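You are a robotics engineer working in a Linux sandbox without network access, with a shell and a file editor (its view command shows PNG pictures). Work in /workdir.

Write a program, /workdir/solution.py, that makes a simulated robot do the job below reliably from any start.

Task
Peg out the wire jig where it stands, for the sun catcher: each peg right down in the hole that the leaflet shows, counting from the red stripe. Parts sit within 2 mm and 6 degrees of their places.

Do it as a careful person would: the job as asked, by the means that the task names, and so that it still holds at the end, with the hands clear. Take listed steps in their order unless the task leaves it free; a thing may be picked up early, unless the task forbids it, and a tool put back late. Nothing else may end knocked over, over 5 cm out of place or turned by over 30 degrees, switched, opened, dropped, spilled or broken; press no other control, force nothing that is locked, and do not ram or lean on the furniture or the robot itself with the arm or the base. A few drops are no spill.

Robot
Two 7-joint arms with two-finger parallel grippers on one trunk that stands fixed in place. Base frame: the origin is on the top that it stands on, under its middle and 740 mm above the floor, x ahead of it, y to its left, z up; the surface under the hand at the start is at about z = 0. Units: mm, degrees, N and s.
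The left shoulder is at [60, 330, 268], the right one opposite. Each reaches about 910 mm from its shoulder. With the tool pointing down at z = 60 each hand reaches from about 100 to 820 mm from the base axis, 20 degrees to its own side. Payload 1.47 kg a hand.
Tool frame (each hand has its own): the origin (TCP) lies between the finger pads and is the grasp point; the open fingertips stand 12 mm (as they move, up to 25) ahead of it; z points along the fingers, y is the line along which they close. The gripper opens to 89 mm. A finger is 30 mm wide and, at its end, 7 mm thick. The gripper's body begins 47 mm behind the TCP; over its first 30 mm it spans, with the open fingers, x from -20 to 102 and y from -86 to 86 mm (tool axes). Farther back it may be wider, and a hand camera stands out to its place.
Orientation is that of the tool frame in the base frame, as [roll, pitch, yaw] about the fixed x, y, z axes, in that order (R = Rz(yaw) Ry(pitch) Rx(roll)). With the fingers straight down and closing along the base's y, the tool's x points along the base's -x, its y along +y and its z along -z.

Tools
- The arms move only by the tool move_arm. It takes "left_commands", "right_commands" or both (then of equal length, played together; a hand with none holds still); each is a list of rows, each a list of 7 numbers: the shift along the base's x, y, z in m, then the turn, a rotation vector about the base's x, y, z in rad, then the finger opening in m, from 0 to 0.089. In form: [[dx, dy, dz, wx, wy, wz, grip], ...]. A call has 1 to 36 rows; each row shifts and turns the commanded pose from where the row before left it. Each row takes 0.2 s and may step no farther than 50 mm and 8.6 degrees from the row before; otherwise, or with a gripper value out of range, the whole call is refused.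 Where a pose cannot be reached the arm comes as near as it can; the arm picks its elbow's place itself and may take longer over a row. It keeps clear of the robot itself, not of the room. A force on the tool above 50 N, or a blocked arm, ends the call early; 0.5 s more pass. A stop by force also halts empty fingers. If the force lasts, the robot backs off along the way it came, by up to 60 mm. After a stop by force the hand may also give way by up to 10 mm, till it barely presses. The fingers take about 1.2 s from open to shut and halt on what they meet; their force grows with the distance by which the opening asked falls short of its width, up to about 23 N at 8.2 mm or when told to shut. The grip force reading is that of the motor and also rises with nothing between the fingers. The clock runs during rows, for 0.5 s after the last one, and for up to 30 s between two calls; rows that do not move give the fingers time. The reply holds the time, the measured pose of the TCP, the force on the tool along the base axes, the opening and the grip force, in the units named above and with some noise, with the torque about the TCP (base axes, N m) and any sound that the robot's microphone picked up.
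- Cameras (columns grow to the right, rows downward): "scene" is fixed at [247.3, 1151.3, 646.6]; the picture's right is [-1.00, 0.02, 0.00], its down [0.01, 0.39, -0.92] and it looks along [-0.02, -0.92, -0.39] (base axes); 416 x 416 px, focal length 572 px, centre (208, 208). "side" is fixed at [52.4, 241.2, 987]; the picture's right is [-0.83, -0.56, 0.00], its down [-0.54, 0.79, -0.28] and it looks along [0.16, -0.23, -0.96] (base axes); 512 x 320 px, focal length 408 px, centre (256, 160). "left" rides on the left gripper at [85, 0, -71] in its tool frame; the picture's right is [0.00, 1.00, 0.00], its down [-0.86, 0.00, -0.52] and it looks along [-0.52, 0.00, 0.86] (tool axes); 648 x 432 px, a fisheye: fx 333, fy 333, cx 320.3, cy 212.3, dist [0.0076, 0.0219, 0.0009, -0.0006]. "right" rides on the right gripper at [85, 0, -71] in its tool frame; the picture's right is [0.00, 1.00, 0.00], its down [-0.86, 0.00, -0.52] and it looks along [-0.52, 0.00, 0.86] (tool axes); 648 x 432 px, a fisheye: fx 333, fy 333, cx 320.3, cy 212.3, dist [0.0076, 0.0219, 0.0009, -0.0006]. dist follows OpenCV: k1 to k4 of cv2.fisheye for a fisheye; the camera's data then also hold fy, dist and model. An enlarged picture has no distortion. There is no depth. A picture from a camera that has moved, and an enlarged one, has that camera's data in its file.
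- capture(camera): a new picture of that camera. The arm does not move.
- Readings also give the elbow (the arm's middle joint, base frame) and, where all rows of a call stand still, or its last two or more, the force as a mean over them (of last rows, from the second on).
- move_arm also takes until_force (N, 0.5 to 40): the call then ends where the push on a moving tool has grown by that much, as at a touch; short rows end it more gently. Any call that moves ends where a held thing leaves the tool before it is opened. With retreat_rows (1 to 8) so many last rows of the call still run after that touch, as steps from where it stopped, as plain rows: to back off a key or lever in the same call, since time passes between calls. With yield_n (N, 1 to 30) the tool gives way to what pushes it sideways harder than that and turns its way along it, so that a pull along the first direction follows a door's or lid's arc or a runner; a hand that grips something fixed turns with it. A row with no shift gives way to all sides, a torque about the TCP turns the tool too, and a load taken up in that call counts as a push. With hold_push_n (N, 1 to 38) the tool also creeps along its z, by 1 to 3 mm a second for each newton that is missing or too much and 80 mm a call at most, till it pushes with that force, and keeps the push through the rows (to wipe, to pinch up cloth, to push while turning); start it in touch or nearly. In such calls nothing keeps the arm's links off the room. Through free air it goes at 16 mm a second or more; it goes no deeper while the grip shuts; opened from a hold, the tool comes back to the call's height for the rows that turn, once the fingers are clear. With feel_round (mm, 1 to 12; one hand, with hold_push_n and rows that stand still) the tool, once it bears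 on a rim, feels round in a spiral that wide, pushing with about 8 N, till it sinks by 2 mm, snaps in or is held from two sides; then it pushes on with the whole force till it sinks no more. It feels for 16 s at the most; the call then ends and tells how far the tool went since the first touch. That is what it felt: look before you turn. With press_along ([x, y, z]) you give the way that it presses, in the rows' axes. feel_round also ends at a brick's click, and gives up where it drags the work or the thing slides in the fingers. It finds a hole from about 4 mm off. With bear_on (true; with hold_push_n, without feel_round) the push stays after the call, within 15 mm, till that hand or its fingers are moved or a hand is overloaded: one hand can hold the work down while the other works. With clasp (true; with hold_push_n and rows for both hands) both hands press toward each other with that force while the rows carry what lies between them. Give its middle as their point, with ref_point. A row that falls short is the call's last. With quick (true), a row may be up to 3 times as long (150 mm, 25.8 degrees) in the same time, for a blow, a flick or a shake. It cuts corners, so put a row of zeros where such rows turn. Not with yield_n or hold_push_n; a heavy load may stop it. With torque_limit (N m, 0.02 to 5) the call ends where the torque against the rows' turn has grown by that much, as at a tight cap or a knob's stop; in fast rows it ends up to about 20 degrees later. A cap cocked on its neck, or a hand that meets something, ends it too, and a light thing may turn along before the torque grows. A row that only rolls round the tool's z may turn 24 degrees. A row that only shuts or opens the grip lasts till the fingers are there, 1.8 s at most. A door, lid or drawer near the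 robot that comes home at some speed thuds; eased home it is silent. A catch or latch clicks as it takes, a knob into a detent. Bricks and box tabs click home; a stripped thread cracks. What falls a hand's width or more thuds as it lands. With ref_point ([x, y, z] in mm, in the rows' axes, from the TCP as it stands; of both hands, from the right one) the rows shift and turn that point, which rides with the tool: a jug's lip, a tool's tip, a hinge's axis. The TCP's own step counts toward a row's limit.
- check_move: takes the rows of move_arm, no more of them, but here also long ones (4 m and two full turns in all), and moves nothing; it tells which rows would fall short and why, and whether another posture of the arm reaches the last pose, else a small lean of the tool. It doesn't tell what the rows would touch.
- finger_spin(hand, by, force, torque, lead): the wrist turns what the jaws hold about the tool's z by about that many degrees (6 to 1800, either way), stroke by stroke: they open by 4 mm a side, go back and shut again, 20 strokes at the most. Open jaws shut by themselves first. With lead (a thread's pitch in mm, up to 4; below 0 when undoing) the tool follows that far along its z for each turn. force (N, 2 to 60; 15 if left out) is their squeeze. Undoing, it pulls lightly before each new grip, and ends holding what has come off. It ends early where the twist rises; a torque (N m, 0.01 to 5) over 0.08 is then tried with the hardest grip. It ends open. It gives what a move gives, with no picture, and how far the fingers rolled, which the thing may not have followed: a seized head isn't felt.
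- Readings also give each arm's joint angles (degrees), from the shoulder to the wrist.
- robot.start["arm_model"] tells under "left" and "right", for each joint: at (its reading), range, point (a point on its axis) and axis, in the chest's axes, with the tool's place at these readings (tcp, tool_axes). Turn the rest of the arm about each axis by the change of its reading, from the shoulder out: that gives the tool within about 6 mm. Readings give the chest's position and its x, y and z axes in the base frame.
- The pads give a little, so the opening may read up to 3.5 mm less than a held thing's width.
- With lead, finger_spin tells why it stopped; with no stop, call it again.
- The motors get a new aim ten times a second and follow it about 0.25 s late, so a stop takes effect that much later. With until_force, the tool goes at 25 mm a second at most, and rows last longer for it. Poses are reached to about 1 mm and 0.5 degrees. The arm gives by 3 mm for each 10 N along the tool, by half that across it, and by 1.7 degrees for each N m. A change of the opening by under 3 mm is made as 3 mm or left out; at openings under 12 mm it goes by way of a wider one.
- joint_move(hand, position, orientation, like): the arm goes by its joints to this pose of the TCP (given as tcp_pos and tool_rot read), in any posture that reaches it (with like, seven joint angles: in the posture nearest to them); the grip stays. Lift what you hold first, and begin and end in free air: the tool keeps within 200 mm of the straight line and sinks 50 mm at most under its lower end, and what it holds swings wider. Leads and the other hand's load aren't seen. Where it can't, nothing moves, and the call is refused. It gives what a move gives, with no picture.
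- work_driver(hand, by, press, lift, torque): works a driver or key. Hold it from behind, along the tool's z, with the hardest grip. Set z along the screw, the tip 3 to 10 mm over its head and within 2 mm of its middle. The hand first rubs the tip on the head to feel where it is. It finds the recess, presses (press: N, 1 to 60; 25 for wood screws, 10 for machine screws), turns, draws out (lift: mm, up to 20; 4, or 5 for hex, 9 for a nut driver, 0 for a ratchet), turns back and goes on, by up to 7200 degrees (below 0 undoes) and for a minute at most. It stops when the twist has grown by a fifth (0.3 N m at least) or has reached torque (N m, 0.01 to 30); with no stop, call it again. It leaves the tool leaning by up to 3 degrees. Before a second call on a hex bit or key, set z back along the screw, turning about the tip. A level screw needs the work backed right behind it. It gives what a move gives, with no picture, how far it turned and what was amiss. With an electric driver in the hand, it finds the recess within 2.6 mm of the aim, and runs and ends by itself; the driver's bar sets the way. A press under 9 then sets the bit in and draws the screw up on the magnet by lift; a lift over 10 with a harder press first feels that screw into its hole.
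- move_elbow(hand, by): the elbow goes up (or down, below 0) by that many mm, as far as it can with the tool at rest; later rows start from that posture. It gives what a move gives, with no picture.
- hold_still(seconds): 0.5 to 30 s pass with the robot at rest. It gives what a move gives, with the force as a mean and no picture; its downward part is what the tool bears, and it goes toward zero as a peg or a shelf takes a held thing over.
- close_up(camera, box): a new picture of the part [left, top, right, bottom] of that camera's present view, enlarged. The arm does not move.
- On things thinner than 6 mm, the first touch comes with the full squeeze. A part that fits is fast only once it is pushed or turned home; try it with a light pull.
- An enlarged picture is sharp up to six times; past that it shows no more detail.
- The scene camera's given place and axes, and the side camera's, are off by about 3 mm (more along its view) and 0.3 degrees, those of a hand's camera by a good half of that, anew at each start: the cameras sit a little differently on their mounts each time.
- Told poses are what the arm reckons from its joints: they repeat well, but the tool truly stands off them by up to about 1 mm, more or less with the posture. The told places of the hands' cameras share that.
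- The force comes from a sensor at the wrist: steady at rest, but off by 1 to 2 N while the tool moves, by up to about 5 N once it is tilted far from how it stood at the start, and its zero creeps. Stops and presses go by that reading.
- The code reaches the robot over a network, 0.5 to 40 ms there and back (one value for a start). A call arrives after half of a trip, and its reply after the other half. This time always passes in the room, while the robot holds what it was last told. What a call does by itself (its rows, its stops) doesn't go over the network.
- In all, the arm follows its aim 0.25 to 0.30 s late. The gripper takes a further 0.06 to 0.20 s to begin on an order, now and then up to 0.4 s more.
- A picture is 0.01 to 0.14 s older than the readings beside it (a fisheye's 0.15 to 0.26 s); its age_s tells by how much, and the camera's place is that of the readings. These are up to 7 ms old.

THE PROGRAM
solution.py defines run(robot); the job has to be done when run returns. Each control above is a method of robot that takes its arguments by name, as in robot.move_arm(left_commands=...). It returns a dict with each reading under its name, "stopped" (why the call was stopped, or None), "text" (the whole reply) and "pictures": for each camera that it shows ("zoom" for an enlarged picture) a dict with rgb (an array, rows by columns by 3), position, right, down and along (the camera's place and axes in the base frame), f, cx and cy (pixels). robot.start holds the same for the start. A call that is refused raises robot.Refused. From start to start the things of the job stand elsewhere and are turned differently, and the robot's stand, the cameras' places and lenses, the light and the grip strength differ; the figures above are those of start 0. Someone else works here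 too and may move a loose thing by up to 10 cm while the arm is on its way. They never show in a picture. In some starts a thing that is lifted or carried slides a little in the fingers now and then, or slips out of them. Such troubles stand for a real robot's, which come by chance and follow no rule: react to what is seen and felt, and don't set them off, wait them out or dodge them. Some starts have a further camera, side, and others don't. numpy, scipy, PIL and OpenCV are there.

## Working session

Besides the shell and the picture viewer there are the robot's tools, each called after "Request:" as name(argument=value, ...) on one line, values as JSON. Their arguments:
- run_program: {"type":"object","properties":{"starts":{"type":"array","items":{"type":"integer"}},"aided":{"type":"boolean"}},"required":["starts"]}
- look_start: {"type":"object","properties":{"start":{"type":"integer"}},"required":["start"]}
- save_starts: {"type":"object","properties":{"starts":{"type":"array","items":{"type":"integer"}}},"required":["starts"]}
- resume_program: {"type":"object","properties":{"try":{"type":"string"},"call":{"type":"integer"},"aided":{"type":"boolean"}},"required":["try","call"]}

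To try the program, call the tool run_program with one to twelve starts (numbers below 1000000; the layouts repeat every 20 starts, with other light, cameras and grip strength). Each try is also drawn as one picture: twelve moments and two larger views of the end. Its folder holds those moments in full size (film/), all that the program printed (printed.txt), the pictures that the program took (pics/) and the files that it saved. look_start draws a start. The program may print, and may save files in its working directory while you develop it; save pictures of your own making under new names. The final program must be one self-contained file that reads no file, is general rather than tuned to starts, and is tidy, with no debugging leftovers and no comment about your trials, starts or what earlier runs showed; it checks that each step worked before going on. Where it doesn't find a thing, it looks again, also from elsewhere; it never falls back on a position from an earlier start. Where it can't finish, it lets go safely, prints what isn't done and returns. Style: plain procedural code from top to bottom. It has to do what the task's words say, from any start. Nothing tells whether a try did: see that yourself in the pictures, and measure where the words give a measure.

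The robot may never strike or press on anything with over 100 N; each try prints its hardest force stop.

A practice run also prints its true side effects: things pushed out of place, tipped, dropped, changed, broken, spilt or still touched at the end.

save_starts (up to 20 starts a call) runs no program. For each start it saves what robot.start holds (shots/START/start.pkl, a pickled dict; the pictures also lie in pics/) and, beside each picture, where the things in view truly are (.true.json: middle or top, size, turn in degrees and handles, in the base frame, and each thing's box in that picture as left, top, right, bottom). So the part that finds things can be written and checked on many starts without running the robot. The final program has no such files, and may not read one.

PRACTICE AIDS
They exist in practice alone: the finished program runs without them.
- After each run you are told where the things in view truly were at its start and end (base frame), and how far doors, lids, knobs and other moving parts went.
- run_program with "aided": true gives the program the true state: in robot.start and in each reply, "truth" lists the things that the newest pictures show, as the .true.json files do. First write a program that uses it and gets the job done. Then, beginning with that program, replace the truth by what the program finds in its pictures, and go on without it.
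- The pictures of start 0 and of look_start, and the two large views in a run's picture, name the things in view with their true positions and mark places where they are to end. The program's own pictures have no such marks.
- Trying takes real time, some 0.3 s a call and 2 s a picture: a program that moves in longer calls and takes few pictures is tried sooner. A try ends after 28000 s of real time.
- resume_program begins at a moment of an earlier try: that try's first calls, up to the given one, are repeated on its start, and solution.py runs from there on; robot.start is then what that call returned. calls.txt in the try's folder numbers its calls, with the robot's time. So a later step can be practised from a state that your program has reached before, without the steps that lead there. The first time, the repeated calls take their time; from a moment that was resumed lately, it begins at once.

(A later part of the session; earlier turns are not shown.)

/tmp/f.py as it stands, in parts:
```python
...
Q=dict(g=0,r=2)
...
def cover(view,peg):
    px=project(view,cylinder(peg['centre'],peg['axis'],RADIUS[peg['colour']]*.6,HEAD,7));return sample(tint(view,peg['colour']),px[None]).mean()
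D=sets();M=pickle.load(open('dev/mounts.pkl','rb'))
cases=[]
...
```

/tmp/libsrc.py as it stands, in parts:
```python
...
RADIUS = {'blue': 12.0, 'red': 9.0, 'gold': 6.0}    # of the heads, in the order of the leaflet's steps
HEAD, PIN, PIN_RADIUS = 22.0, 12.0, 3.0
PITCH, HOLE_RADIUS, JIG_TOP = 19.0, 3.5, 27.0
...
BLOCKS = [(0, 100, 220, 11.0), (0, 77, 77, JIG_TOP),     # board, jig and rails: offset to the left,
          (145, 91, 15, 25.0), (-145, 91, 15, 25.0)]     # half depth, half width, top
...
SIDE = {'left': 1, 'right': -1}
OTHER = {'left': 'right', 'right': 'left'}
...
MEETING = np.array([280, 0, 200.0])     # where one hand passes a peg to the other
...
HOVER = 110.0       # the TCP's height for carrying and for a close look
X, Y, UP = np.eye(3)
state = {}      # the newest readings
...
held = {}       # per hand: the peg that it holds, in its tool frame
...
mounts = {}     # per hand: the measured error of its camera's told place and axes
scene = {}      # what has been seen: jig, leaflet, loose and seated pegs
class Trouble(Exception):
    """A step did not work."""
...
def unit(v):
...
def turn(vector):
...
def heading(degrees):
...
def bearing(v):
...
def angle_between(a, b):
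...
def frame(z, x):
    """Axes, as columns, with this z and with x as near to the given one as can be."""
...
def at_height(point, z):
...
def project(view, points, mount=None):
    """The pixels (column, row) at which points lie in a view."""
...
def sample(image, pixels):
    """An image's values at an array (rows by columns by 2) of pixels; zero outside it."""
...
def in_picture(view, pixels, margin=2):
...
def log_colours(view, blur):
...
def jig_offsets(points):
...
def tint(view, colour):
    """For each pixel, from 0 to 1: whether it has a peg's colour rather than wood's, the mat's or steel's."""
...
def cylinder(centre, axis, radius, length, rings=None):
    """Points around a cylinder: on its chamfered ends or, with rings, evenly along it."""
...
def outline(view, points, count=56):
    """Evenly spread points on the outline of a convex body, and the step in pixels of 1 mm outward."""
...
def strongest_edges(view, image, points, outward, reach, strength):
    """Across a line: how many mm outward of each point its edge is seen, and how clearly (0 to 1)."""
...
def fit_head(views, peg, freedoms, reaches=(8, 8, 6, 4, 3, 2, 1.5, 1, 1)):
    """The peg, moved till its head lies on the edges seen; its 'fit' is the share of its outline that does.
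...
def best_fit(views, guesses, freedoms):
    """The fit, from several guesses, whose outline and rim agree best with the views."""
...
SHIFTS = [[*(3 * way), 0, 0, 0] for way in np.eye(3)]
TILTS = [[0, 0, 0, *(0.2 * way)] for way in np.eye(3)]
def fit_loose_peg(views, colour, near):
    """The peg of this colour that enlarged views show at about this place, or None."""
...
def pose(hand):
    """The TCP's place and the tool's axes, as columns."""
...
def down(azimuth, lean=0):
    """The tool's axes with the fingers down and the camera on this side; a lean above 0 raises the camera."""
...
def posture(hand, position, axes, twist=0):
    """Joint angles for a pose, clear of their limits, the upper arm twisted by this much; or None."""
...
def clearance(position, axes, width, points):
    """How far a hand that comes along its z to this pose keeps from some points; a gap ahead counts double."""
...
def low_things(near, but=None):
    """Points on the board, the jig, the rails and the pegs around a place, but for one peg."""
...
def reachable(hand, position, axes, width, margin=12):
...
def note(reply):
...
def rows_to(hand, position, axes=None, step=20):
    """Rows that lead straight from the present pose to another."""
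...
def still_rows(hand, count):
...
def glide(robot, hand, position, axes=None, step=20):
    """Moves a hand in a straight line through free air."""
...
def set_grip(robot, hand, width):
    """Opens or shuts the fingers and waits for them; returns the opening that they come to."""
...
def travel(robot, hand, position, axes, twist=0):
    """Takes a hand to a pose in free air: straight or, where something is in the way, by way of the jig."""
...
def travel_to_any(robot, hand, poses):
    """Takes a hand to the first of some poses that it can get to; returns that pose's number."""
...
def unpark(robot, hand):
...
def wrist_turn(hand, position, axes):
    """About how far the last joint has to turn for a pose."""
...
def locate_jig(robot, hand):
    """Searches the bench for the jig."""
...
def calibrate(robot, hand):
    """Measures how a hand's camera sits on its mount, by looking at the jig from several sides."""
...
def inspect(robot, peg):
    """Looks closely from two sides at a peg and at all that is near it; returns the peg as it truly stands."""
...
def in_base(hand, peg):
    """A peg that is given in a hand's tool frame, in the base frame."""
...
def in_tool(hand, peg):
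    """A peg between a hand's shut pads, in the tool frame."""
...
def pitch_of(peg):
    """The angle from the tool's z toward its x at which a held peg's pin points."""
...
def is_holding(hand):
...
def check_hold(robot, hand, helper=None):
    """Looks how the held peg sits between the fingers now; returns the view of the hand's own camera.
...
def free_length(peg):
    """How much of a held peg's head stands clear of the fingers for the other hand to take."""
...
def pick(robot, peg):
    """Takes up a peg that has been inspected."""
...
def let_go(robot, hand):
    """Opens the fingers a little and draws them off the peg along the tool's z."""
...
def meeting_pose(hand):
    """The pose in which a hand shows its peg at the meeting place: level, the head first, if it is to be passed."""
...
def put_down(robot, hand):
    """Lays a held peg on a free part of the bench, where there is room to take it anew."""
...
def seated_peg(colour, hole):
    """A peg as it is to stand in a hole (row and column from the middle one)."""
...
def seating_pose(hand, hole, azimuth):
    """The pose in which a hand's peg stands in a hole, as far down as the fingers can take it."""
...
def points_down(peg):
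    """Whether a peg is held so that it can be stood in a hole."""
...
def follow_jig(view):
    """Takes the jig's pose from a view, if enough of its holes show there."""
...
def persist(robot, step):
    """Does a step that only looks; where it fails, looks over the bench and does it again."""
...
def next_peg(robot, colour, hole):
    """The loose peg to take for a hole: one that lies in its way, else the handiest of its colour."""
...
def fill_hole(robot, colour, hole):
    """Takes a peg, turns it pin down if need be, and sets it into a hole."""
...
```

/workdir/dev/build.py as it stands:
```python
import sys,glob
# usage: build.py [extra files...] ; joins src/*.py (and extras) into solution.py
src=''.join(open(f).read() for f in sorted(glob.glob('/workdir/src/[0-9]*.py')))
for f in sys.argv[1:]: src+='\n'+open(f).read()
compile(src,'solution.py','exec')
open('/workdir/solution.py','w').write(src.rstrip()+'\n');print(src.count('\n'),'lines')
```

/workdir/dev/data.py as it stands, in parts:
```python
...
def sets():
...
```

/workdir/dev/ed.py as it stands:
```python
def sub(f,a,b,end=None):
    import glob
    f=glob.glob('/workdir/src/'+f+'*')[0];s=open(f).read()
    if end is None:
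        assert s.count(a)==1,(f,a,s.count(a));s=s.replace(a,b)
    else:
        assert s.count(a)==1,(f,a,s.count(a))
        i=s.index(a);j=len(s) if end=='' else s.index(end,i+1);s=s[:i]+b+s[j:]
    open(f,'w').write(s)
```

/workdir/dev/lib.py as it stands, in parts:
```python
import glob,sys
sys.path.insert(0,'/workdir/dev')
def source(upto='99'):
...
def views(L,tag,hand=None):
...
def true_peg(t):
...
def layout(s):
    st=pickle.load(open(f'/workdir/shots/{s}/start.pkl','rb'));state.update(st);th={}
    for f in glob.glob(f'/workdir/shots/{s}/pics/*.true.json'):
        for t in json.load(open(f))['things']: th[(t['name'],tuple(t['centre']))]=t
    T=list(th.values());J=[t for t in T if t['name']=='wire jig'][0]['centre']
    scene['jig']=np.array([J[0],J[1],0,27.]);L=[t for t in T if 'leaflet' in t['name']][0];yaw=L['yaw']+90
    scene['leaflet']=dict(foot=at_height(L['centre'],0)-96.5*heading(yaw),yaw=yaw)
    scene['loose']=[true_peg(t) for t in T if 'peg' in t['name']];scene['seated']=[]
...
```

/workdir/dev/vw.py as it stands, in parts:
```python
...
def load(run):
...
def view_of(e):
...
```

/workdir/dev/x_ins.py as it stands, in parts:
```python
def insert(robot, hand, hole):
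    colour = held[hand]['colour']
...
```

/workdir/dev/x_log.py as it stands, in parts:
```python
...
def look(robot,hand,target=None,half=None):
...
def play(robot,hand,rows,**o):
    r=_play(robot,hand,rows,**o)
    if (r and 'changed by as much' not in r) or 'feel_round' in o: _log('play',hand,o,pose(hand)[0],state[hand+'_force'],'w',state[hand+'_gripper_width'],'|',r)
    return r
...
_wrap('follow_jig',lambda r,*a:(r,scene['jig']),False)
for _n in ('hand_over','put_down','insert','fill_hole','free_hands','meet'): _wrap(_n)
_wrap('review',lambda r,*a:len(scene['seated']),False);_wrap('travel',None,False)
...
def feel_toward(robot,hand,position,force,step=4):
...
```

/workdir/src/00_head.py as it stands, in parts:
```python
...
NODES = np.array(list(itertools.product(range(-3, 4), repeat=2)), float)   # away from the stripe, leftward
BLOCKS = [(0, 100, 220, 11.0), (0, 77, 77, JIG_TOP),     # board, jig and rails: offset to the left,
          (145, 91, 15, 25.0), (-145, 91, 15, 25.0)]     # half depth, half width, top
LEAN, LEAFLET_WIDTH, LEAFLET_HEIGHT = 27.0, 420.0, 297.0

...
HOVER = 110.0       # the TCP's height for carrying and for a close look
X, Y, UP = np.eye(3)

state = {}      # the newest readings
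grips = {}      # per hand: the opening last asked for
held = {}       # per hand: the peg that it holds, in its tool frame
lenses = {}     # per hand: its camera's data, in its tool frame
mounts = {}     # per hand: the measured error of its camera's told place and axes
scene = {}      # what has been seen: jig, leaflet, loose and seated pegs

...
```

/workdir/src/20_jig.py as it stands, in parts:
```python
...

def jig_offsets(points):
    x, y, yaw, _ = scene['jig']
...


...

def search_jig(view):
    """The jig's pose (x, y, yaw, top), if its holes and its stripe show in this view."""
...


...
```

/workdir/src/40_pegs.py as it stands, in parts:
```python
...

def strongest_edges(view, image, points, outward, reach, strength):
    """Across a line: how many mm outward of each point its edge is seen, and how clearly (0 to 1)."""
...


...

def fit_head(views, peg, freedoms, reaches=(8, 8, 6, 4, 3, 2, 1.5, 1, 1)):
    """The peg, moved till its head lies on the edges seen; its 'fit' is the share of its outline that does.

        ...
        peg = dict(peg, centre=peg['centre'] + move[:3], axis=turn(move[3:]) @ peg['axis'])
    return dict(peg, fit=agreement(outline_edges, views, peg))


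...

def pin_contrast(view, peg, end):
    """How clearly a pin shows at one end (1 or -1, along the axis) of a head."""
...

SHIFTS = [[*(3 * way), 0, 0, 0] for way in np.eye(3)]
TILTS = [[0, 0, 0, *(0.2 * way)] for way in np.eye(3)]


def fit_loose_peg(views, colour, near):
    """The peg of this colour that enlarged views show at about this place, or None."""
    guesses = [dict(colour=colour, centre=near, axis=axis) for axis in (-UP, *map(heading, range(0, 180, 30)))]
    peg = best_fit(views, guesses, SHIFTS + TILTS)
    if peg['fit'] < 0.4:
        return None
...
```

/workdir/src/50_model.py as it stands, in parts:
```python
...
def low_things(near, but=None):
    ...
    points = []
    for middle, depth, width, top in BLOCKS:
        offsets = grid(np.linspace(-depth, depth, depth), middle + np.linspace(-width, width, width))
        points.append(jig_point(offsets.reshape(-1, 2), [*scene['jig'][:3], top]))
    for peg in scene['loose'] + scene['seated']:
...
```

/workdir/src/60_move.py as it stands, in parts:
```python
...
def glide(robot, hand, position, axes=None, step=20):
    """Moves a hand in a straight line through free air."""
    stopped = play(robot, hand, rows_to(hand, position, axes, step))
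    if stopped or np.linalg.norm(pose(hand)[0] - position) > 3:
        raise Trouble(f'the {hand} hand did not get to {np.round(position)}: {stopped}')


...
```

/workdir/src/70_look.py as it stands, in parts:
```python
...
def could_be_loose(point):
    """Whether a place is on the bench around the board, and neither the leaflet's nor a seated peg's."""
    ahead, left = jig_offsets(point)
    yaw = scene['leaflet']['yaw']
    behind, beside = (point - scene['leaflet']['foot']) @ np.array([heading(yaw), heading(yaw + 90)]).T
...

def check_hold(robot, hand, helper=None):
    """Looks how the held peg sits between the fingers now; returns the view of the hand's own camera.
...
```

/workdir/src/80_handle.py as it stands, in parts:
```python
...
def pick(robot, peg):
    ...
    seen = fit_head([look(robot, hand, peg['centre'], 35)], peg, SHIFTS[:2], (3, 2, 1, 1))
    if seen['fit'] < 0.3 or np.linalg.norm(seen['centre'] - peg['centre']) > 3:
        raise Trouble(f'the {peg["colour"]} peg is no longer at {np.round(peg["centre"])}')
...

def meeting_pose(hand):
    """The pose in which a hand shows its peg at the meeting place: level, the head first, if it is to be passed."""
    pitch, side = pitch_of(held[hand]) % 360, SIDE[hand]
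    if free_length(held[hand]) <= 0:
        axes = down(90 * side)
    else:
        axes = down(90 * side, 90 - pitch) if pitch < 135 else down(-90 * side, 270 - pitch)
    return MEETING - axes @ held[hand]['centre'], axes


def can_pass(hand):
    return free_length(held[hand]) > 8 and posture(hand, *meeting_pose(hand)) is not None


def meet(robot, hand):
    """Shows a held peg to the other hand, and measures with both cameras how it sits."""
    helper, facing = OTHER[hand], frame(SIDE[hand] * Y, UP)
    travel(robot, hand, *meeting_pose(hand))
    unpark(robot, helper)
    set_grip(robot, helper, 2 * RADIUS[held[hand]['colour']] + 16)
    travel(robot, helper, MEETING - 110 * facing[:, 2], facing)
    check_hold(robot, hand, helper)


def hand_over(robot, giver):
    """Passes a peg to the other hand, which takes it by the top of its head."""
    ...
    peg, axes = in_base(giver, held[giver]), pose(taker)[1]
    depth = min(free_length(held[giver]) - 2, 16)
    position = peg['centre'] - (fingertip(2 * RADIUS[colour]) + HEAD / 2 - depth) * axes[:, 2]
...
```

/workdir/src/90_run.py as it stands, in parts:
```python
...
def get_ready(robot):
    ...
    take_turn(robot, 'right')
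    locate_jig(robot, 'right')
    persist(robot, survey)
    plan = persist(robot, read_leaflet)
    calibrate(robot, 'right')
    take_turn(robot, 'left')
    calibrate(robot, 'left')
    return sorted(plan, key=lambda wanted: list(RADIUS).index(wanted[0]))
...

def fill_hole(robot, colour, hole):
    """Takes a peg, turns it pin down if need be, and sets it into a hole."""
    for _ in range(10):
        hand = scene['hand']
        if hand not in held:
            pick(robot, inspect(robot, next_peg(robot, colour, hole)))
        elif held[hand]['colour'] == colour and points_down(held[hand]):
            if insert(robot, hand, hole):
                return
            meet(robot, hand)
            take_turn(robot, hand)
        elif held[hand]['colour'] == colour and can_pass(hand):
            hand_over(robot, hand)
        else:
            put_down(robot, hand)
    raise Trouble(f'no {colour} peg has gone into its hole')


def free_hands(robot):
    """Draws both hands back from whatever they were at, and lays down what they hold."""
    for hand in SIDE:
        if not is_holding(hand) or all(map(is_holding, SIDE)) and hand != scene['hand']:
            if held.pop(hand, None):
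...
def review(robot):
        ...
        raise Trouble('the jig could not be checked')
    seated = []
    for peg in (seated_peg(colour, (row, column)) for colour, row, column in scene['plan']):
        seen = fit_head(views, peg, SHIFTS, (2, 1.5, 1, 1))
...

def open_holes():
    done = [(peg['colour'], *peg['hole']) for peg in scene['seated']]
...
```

```bash
cd /workdir && cat > dev/mkcases.py <<'E'
from vw import *
def pack(v): return {k:(cv2.imencode('.png',x)[1] if k=='rgb' else x) for k,x in v.items() if isinstance(k,str) and k!='entry' and k not in RADIUS}
D=sets();M=pickle.load(open('dev/mounts.pkl','rb'));C=[]
for s,L in D.items():
    V=views(L,'peg')
    for a,b in zip(V[::2],V[1::2]): C.append(('loose',M[s][0],[pack(a),pack(b)],true_peg(a['entry']['peg']),a['entry']['peg']))
del D
for r in ('010','011_start0','011_start3','011_start4'):
  V=load(r);seen=set()
  for k,e in enumerate(V[:-1]):
    if e['half']==70 and V[k+1]['half']==70:
        T=[t for t in V[k+1]['truth'] if 'peg' in t['name']];t=min(T,key=lambda t:np.linalg.norm(np.array(t['centre'])-e['target']))
        key=tuple(np.round(np.array(t['centre'])/3))
        if key in seen: continue
        seen.add(key);C.append(('loose',e['mounts'],[pack(view_of(e)),pack(view_of(V[k+1]))],true_peg(t),t))
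    if r!='010' and e['half']==85 and V[k+1]['half']==85 and e['t']>100:
        vs=None
        for t in e['truth']:
            key=('r',t['centre'][0],t['centre'][1],round(bearing(e['pose'][1][:,0])/20))
            if 'peg' in t['name'] and t['centre'][2]==32 and key not in seen:
                vs=vs or [pack(view_of(e)),pack(view_of(V[k+1]))]
                seen.add(key);C.append(('rev',e['mounts'],vs,true_peg(t),t))
    if r!='010' and e['half']==42 and e['pic']['hand'] in e['held'] and abs(pitch_of(e['held'][e['pic']['hand']]))<5:
        g=e['held'][e['pic']['hand']];p,a=e['pose'];C.append(('hold',e['mounts'],[pack(view_of(e))],dict(g,centre=p+a@g['centre'],axis=a@g['axis']),a))
pickle.dump(C,open('/tmp/cases.pkl','wb'));print([sum(c[0]==n for c in C) for n in('loose','rev','hold')])
E
timeout 200 python dev/mkcases.py
python - <<'E'
s=open('/tmp/f.py').read();i=s.index("D=sets()")
s=s[:i]+'''C=pickle.load(open('/tmp/cases.pkl','rb'))
QS=(dict(g=0),dict(g=1,r=2),dict(g=2,r=2),dict(g=3,r=2,f=.5),dict(g=2,r=4));R={}
for name,m,vs,t,T in C:
    vs=[dict(v,rgb=cv2.imdecode(v['rgb'],1)) for v in vs];mounts.update(m)
    for n,q in enumerate(QS):
        Q.update(f=1);Q.update(q)
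        if name=='hold':
            x,y,z=T.T;fr=[[*w,0,0,0] for w in(y,3*z)]+[[0,0,0,*(.2*y)]]
            f=lib.fit_head(vs,t,fr,(4,3,2,1.5,1,1));row=[*((f['centre']-t['centre'])@T),angle_between(f['axis'],t['axis']),f['fit'],cover(vs[0],f),0]
        else:
            if name=='rev': f=lib.fit_head(vs,t,SHIFTS,(2,1.5,1,1))
            elif T['tilt']<10: f=lib.fit_head(vs,dict(t,centre=t['centre']+[2,-2,2]),SHIFTS+TILTS)
            else: f=lib.best_fit(vs,[dict(t,centre=np.array(T['centre'])+[2.,-2,2],axis=heading(a)) for a in range(0,180,30)]+[dict(t,axis=UP)],SHIFTS+TILTS)
            d=min((f['centre']+s*6*f['axis']-T['centre'] for s in(1,-1)),key=np.linalg.norm);tl=np.degrees(np.arcsin(min(1,abs(f['axis'][2]))))-abs(T['tilt']-90)
            off=lib.fit_head(vs,dict(t,centre=t['centre']+[20,20,0]),SHIFTS,(2,1.5,1,1))
            row=[*d,tl,f['fit'],np.mean([cover(v,f) for v in vs]),off['fit']]
        R.setdefault((n,name),[]).append(row)
for (n,name),E in sorted(R.items()):
    E=np.array(E);print(QS[n],name,'\\n   mean',np.mean(E,0),'sd',np.std(E,0)[:4],'max',np.abs(E).max(0),'min fit,cover',E[:,4:6].min(0))
'''
open('/tmp/f.py','w').write(s)
E
time timeout 300 python /tmp/f.py
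```

```text
[144, 77, 63]
{'g': 0} hold 
   mean [ 0.    0.11 -0.01  1.75  0.55  0.98  0.  ] sd [0.   0.22 0.44 0.86] max [0.   0.59 1.4  3.1  0.95 1.   0.  ] min fit,cover [0.24 0.84]
{'g': 0} loose 
   mean [-0.04  0.04  0.19 -0.6   0.84  0.95  0.  ] sd [0.6  0.61 0.62 1.15] max [2.07 1.63 4.   3.56 1.   1.   0.08] min fit,cover [0.38 0.54]
{'g': 0} rev 
   mean [-0.15 -0.7   0.11  0.    0.6   0.93  0.  ] sd [0.32 0.63 0.44 0.  ] max [0.93 2.09 1.05 0.   0.89 1.   0.03] min fit,cover [0.17 0.48]
{'g': 1, 'r': 2} hold 
   mean [0.   0.13 0.01 1.78 0.65 0.98 0.  ] sd [0.   0.22 0.44 0.84] max [0.   0.59 1.4  3.11 1.   1.   0.  ] min fit,cover [0.37 0.84]
{'g': 1, 'r': 2} loose 
   mean [-0.04  0.06  0.2  -0.51  0.91  0.95  0.09] sd [0.6  0.59 0.61 1.05] max [1.97 1.6  4.03 3.38 1.   1.   0.42] min fit,cover [0.59 0.54]
{'g': 1, 'r': 2} rev 
   mean [-0.14 -0.66 -0.02  0.    0.78  0.92  0.19] sd [0.34 0.62 0.49 0.  ] max [0.89 2.1  1.19 0.   0.96 1.   0.42] min fit,cover [0.46 0.48]
{'g': 2, 'r': 2} hold 
   mean [0.   0.11 0.04 1.88 0.8  0.98 0.  ] sd [0.   0.21 0.43 0.83] max [0.   0.6  1.42 3.29 1.   1.   0.  ] min fit,cover [0.48 0.84]
{'g': 2, 'r': 2} loose 
   mean [-0.04  0.07  0.16 -0.48  0.93  0.95  0.1 ] sd [0.59 0.58 0.6  0.99] max [1.94 1.56 4.07 3.36 1.   1.   0.5 ] min fit,cover [0.7  0.55]
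{'g': 2, 'r': 2} rev 
   mean [-0.17 -0.7   0.01  0.    0.84  0.93  0.2 ] sd [0.32 0.63 0.43 0.  ] max [0.9  2.06 1.04 0.   0.96 1.   0.47] min fit,cover [0.59 0.48]
{'g': 3, 'r': 2, 'f': 0.5} hold 
   mean [-0.    0.1   0.07  2.14  0.9   0.98  0.  ] sd [0.   0.19 0.43 0.8 ] max [0.   0.56 1.59 3.44 1.   1.   0.  ] min fit,cover [0.68 0.84]
{'g': 3, 'r': 2, 'f': 0.5} loose 
   mean [-0.05  0.07  0.12 -0.43  0.95  0.95  0.09] sd [0.59 0.58 0.62 1.  ] max [1.88 1.47 4.14 3.65 1.   1.   0.47] min fit,cover [0.78 0.55]
{'g': 3, 'r': 2, 'f': 0.5} rev 
   mean [-0.15 -0.68 -0.06  0.    0.89  0.93  0.19] sd [0.31 0.61 0.39 0.  ] max [0.85 2.04 0.94 0.   1.   1.   0.43] min fit,cover [0.62 0.49]
{'g': 2, 'r': 4} hold 
   mean [0.   0.11 0.04 1.9  0.8  0.98 0.  ] sd [0.   0.21 0.44 0.82] max [0.   0.6  1.44 3.32 1.   1.   0.  ] min fit,cover [0.46 0.84]
{'g': 2, 'r': 4} loose 
   mean [-0.04  0.07  0.16 -0.48  0.94  0.95  0.1 ] sd [0.59 0.58 0.6  1.01] max [1.94 1.57 4.06 3.49 1.   1.   0.5 ] min fit,cover [0.71 0.55]
{'g': 2, 'r': 4} rev 
   mean [-0.17 -0.7   0.01  0.    0.84  0.93  0.2 ] sd [0.32 0.63 0.43 0.  ] max [0.9  2.06 1.04 0.   0.96 1.   0.47] min fit,cover [0.59 0.48]
real	0m57.799s
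user	0m55.727s
sys	0m2.260s
```

```bash
cd /workdir && python - <<'E'
import sys;sys.path.insert(0,'/workdir/dev')
from ed import sub
sub('40','def strongest_edges(','''def edges_near(view, colour, points, outward, reach, sharpness, fading):
    """For the points of a line: how many mm outward of each an edge is seen, and how clearly (0 to 1).

    An edge counts by any sharp change and by the fading of a peg's colour, in the shares given.
    """
    offsets = np.linspace(-reach - 0.5, reach + 0.5, int(20 * reach) + 11)
    pixels = project(view, points)[:, None] + outward[:, None] * offsets[:, None]
    change, tinge = (10 * ndimage.gaussian_filter1d(sample(image, pixels), 2, axis=1, order=1, mode='nearest')
                     for image in (log_colours(view, 1.2), tint(view, colour)))
    strength = sharpness * np.minimum(2 * np.linalg.norm(change, axis=2), 3) + fading * np.maximum(-tinge, 0)
    if not fading:
        strength = ndimage.gaussian_filter(strength, (1, 3), mode='nearest')
    best = np.arange(len(points)), np.argmax(strength * np.exp(-0.5 * (offsets / reach) ** 2), axis=1)
    return points, outward, offsets[best[1]], np.clip(strength[best] - 0.2, 0, 1) * in_picture(view, pixels[best], 6)


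def outline_edges(view, peg, reach):
    """The edges along a head's outline; from afar only its colour can be trusted."""
    points, outward = outline(view, cylinder(peg['centre'], peg['axis'], RADIUS[peg['colour']], HEAD))
    return edges_near(view, peg['colour'], points, outward, reach, *((1, 0.5) if reach <= 2 else (0, 1)))


def rim_edges(view, peg, reach):
    """The edges along the rim that parts the end of a head from its side."""
    toward = view['position'] - peg['centre']
    axes = frame(peg['axis'] * np.copysign(1, toward @ peg['axis']), toward)
    ring = [(RADIUS[peg['colour']] - 0.3) * heading(a) + (HEAD / 2 - 0.3) * UP for a in range(-64, 65, 8)]
    points = peg['centre'] + ring @ axes.T
    outward = unit(np.gradient(project(view, points), axis=0) @ [[0, -1], [1, 0]])
    return edges_near(view, peg['colour'], points, outward * view['f'] / abs(toward @ view['along']), reach, 1, 0)


def rated(views, peg):
    """The peg with its 'fit' (0 to 1) by outline and colour, and a 'score' that also weighs its rim."""
    def agreement(edges):
        return np.mean([clear * (np.abs(offsets) <= 0.6) for *_, offsets, clear in (edges(v, peg, 1.2) for v in views)])

    inside = cylinder(peg['centre'], peg['axis'], 0.6 * RADIUS[peg['colour']], HEAD, 7)[None]
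    coloured = np.mean([sample(tint(view, peg['colour']), project(view, inside)) for view in views])
    fit = agreement(outline_edges) * min(1, coloured / 0.4)
    return dict(peg, fit=fit, score=fit + 0.5 * agreement(rim_edges))


''','def fit_head')
sub('40','''    """The peg, moved till its head lies on the edges seen; its 'fit' is the share of its outline that does.''','''    """The peg, moved till its head lies on the edges seen, and rated.''')
sub('40','''    return dict(peg, fit=agreement(outline_edges, views, peg))
''','''    return rated(views, peg)


''','def pin_contrast')
sub('40',"""    peg = best_fit(views, guesses, SHIFTS + TILTS)
    if peg['fit'] < 0.4:""","""    peg = max((fit_head(views, guess, SHIFTS + TILTS) for guess in guesses), key=lambda seen: seen['score'])
    if peg['fit'] < GOOD_FIT:""")
sub('40',"""SHIFTS = [[*(3 * way), 0, 0, 0] for way in np.eye(3)]
TILTS = [[0, 0, 0, *(0.2 * way)] for way in np.eye(3)]


""","")
sub('00',"""X, Y, UP = np.eye(3)
""","""X, Y, UP = np.eye(3)

# Fitting a peg to pictures: the ways in which it may be moved, and the rating from which it counts as seen.
SHIFTS = [[*(3 * way), 0, 0, 0] for way in np.eye(3)]
TILTS = [[0, 0, 0, *(0.2 * way)] for way in np.eye(3)]
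GOOD_FIT = 0.5
""")
sub('00',"""BLOCKS = [(0, 100, 220, 11.0), (0, 77, 77, JIG_TOP),     # board, jig and rails: offset to the left,
          (145, 91, 15, 25.0), (-145, 91, 15, 25.0)]     # half depth, half width, top
""","""BLOCKS = [('jig', 0, 77, 77, JIG_TOP), ('board', 0, 100, 220, 11.0),       # with the board's two rails: offset to
          ('board', 145, 91, 15, 25.0), ('board', -145, 91, 15, 25.0)]     # the left, half depth, half width, top
""")
sub('00',"# what has been seen: jig, leaflet, loose and seated pegs","# what has been seen: jig, board, leaflet, loose and seated pegs")
sub('20','def jig_offsets(','''def offsets_on(thing, point):
    """How far a point lies ahead and to the left of the middle of the jig or the board."""
    x, y, yaw, _ = scene[thing]
    return np.array([heading(yaw), heading(yaw + 90)]) @ (point - [x, y, 0])


def ground(point, margin=0):
    """The height of the bench, board, rail or jig under a point or within a margin of it."""
    return max([0.0] + [top for thing, middle, depth, width, top in BLOCKS
                        if np.all(np.abs(offsets_on(thing, point) - [0, middle]) < [depth + margin, width + margin])])


''','def search_jig')
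sub('50',"    for middle, depth, width, top in BLOCKS:","    for thing, middle, depth, width, top in BLOCKS:")
sub('50',"[*scene['jig'][:3], top]","[*scene[thing][:3], top]")
sub('70',"    ahead, left = jig_offsets(point)\n","    ahead, left = offsets_on('board', point)\n")
sub('60','''    stopped = play(robot, hand, rows_to(hand, position, axes, step))
    if stopped or np.linalg.norm(pose(hand)[0] - position) > 3:
        raise Trouble(f'the {hand} hand did not get to {np.round(position)}: {stopped}')
''','''    for tolerance in (1.5, 3):
        if play(robot, hand, rows_to(hand, position, axes, step)):
            break
        if np.linalg.norm(pose(hand)[0] - position) < tolerance:
            return
    raise Trouble(f'the {hand} hand did not get to {np.round(position)} ({state["stopped"] or "it fell short"})')
''')
sub('70','def check_hold(','''def check_hold(robot, hand, slides=(UP,), helper=None):
    """Looks how the held peg sits between the fingers now; returns the view of the hand's own camera.

    One camera cannot tell how far off the peg is, so it has to be told along which tool axis the peg may have slid.
    """
    peg, axes = in_base(hand, held[hand]), pose(hand)[1]
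    views = [look(robot, camera, peg['centre'], 42) for camera in (hand, helper) if camera]
    if not is_holding(hand):
        raise Trouble(f'the {peg["colour"]} peg is not between the {hand} pads')
    across = axes[:, 1]
    shifts = [[*way, 0, 0, 0] for way in (across, *(3 * axes @ slide for slide in slides))]
    guesses = (dict(peg, axis=turn(np.radians(pitch) * across) @ peg['axis']) for pitch in (0, -20, 20, -45, 45))
    seen = max((fit_head(views, guess, shifts + [[0, 0, 0, *(0.2 * across)]]) for guess in guesses),
               key=lambda found: found['score'] - angle_between(found['axis'], peg['axis']) / 300)
    if seen['fit'] < GOOD_FIT:
        raise Trouble(f'the {peg["colour"]} peg is not seen between the {hand} pads')
    if angle_between(seen['axis'], peg['axis']) < 3 + 4 / len(views):
        seen = fit_head(views, dict(seen, axis=peg['axis']), shifts, (1.5, 1, 1))
    held[hand] = in_tool(hand, seen)
    return views[0]
''','')
sub('80',"    if seen['fit'] < 0.3 or np.linalg.norm","    if seen['fit'] < GOOD_FIT or np.linalg.norm")
sub('80','def meeting_pose(','''def meeting_pose(hand):
    """The pose in which a hand holds its peg level at the meeting place, the head toward the other hand."""
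    pitch, side = pitch_of(held[hand]) % 360, SIDE[hand]
    axes = down(90 * side, 90 - pitch) if pitch < 135 else down(-90 * side, 270 - pitch)
    return MEETING - axes @ held[hand]['centre'], axes


def can_pass(hand):
    return free_length(held[hand]) > 8 and posture(hand, *meeting_pose(hand)) is not None


def hand_over(robot, giver):
    """Passes a peg to the other hand, which takes it by the top of its head."""
    taker, colour = OTHER[giver], held[giver]['colour']
    axes = frame(SIDE[giver] * Y, UP)
    travel(robot, giver, *meeting_pose(giver))
    unpark(robot, taker)
    set_grip(robot, taker, 2 * RADIUS[colour] + 16)
    travel(robot, taker, MEETING - 110 * axes[:, 2], axes)
    check_hold(robot, giver, (X, UP), taker)
    if not can_pass(giver):
        raise Trouble(f'too little of the {colour} peg stands out of the {giver} fingers')
    glide(robot, giver, *meeting_pose(giver))
    peg = in_base(giver, held[giver])
''',"    depth = min(free_length")
sub('80','def insert(','''def bring_over(robot, hand, hole):
    """Carries the held peg over its hole, with the fingers turned to where they have room; returns their azimuth."""
    colour = held[hand]['colour']
    low, options = low_things(seated_peg(colour, hole)['centre']), []
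    for azimuth in range(0, 360, 15):
        position, axes = seating_pose(hand, hole, azimuth)
        gap = clearance(position, axes, 2 * RADIUS[colour] + 8, low)
        if gap > 1.5 and all(reachable(hand, place, axes, 40) for place in (position, position + 50 * UP)):
            options.append((60 / min(gap, 10) + wrist_turn(hand, position, axes) / 60, azimuth, position, axes))
    options.sort(key=lambda option: option[0])
    return options[travel_to_any(robot, hand, [(option[2] + 50 * UP, option[3]) for option in options])][1]


def lower_into(robot, hand, hole, azimuth):
    """Lowers the held peg's pin into a hole. It only pushes straight down, for the jig slides easily."""
    colour, nudge = held[hand]['colour'], np.zeros(3)
    for _ in range(7):
        if not points_down(held[hand]):
            raise Trouble(f'the {colour} peg has turned in the fingers')
        position, axes = seating_pose(hand, hole, azimuth)
        position += nudge
        glide(robot, hand, at_height(position, pose(hand)[0][2]), axes, 8)
        if feel_toward(robot, hand, position + (PIN + 5) * UP, 4) > 3:
            raise Trouble(f'something stands in the way of the {colour} peg')
        glide(robot, hand, position + (PIN + 4) * UP, axes, 4)
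        calm = np.array(note(robot.hold_still(seconds=0.5))[hand + '_force'])
        short = feel_toward(robot, hand, position - 3 * UP, 6, 1.5) - 3
        if short > PIN / 6 and is_holding(hand):
            play(robot, hand, still_rows(hand, 8), hold_push_n=9)
        if pose(hand)[0][2] < position[2] + PIN / 2:
            return
        push = at_height(state[hand + '_force'] - calm, 0)
        pin_tip = in_base(hand, held[hand])['centre'][2] - HEAD / 2 - PIN
        glide(robot, hand, pose(hand)[0] + 6 * UP, step=3)
        if np.linalg.norm(push) > 2.5:      # on the countersink, which pushes toward the hole's middle
            nudge += 0.7 * unit(push)
        else:                               # on the flat, which tells how far the pin stands out
            held[hand]['centre'] += (scene['jig'][3] - 0.5 - pin_tip) * UP @ axes
            check_hold(robot, hand, (X,))
            follow_jig(look(robot, hand))
    raise Trouble(f'the {colour} peg does not go into its hole')


def is_seated(seen, peg):
    """Whether a peg that has been seen stands as another is to."""
    return (seen['colour'] == peg['colour'] and seen['fit'] > GOOD_FIT and angle_between(seen['axis'], -UP) < 6
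            and np.linalg.norm(seen['centre'] - peg['centre']) < 2)


def insert(robot, hand, hole):
    """Sets the held peg right down into a hole and lets go of it."""
    colour = held[hand]['colour']
    azimuth = bring_over(robot, hand, hole)
    if not (follow_jig(check_hold(robot, hand)) or follow_jig(look(robot, hand))):
        raise Trouble('the jig is not where it stood')
    lower_into(robot, hand, hole, azimuth)
    let_go(robot, hand)
    glide(robot, hand, at_height(pose(hand)[0], HOVER))
    peg = seated_peg(colour, hole)
    if not is_seated(fit_head([look(robot, hand, peg['centre'], 35)], peg, SHIFTS[:2], (2, 1.5, 1, 1)), peg):
        raise Trouble(f'the {colour} peg is not seen in its hole')
    scene['seated'].append(peg)
''','')
sub('90','def fill_hole(','''def fill_hole(robot, colour, hole):
    """Takes a peg, turns it pin down if need be, and sets it into a hole."""
    for _ in range(10):
        hand = scene['hand']
        if hand not in held:
            peg = inspect(robot, next_peg(robot, colour, hole))
            if is_seated(peg, seated_peg(colour, hole)):
                scene['loose'] = [other for other in scene['loose'] if other is not peg]
                scene['seated'].append(seated_peg(colour, hole))
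                return
            pick(robot, peg)
        elif held[hand]['colour'] == colour and points_down(held[hand]):
            insert(robot, hand, hole)
            return
        elif held[hand]['colour'] == colour and can_pass(hand):
            hand_over(robot, hand)
        else:
            put_down(robot, hand)
    raise Trouble(f'no {colour} peg could be taken pin down')


''','def free_hands')
sub('90',"    seated = []\n",'''    pegs = [seated_peg(colour, (row, column)) for colour, row, column in scene['plan']]
    scene['seated'] = [peg for peg in pegs if is_seated(fit_head(views, peg, SHIFTS, (2, 1.5, 1, 1)), peg)]


''','def open_holes')
sub('90',"""    locate_jig(robot, 'right')
    persist(robot, survey)
""","""    locate_jig(robot, 'right')
    scene['board'] = scene['jig']
    persist(robot, survey)
""")
sub('90',"""    calibrate(robot, 'right')
""","""    calibrate(robot, 'right')
    scene['board'] = scene['jig']
""")
s=open('/workdir/dev/x_log.py').read()
s=s.replace(",'meet')",")").replace("'feel_round' in o","'hold_push_n' in o")
open('/workdir/dev/x_log.py','w').write(s)
E
cat > dev/t_fit.py <<'E'
from vw import *
C=pickle.load(open('/tmp/cases.pkl','rb'));R={};scene['jig']=scene['board']=np.array([0,0,0,27.])
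for name,m,vs,t,T in C:
    vs=[dict(v,rgb=cv2.imdecode(v['rgb'],1)) for v in vs];mounts.update(m)
    if name=='hold':
        x,y,z=T.T;fr=[[*w,0,0,0] for w in(y,3*z)]+[[0,0,0,*(.2*y)]]
        fs=[fit_head(vs,dict(t,axis=turn(np.radians(p)*y)@t['axis']),fr) for p in(0,-20,20,-45,45)]
        f=max(fs,key=lambda f:f['score']-angle_between(f['axis'],t['axis'])/300);row=[*((f['centre']-t['centre'])@T),angle_between(f['axis'],t['axis']),f['fit'],0]
    else:
        if name=='rev': f=fit_head(vs,t,SHIFTS,(2,1.5,1,1))
        else: f=fit_loose_peg(vs,t['colour'],np.array(T['centre'])+[2.,-2,2]-(6*t['axis'] if abs(t['axis'][2])>.9 else 0))
        if f is None: print('none',T);continue
        d=f['centre']+6*f['axis']-T['centre'];tl=angle_between(f['axis'],-UP)-T['tilt']
        row=[*d,tl,f['fit'],fit_head(vs,dict(t,centre=t['centre']+[20,20,0]),SHIFTS,(2,1.5,1,1))['fit']]
    if np.abs(row[:3]).max()>2.1 or abs(row[3])>4 or row[4]<.62: print(name,t['colour'],t['centre'],np.array(row))
    R.setdefault(name,[]).append(row)
for name,E in R.items():
    E=np.array(E);print(name,'mean',np.mean(E,0),'sd',np.std(E,0)[:4],'max',np.abs(E).max(0),'min fit',E[:,4].min())
E
sed -i "s/scene\['jig'\]=np.array(\[J\[0\],J\[1\],0,27.\])/scene['jig']=scene['board']=np.array([J[0],J[1],0,27.])/" dev/lib.py
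time timeout 400 python dev/t_fit.py; python dev/build.py dev/x_log.py
```

```text
loose red [145. 181.  34.] [-0.6   1.61  5.14  0.    0.93  0.  ]
loose mean [-0.06  0.07  0.13 -0.08  0.95  0.  ] sd [0.56 0.56 0.59 0.42] max [1.8  1.61 5.14 3.   1.   0.18] min fit 0.7839632034301758
hold mean [0.   0.1  0.07 2.16 0.9  0.  ] sd [0.   0.19 0.43 0.78] max [0.   0.56 1.55 3.59 1.   0.  ] min fit 0.6785714030265808
rev mean [-0.16 -0.68 -0.08  0.    0.89  0.  ] sd [0.31 0.61 0.39 0.  ] max [0.85 2.04 0.97 0.   1.   0.05] min fit 0.6375503540039062
1441 lines
real	0m44.103s
user	0m42.367s
sys	0m1.839s
```

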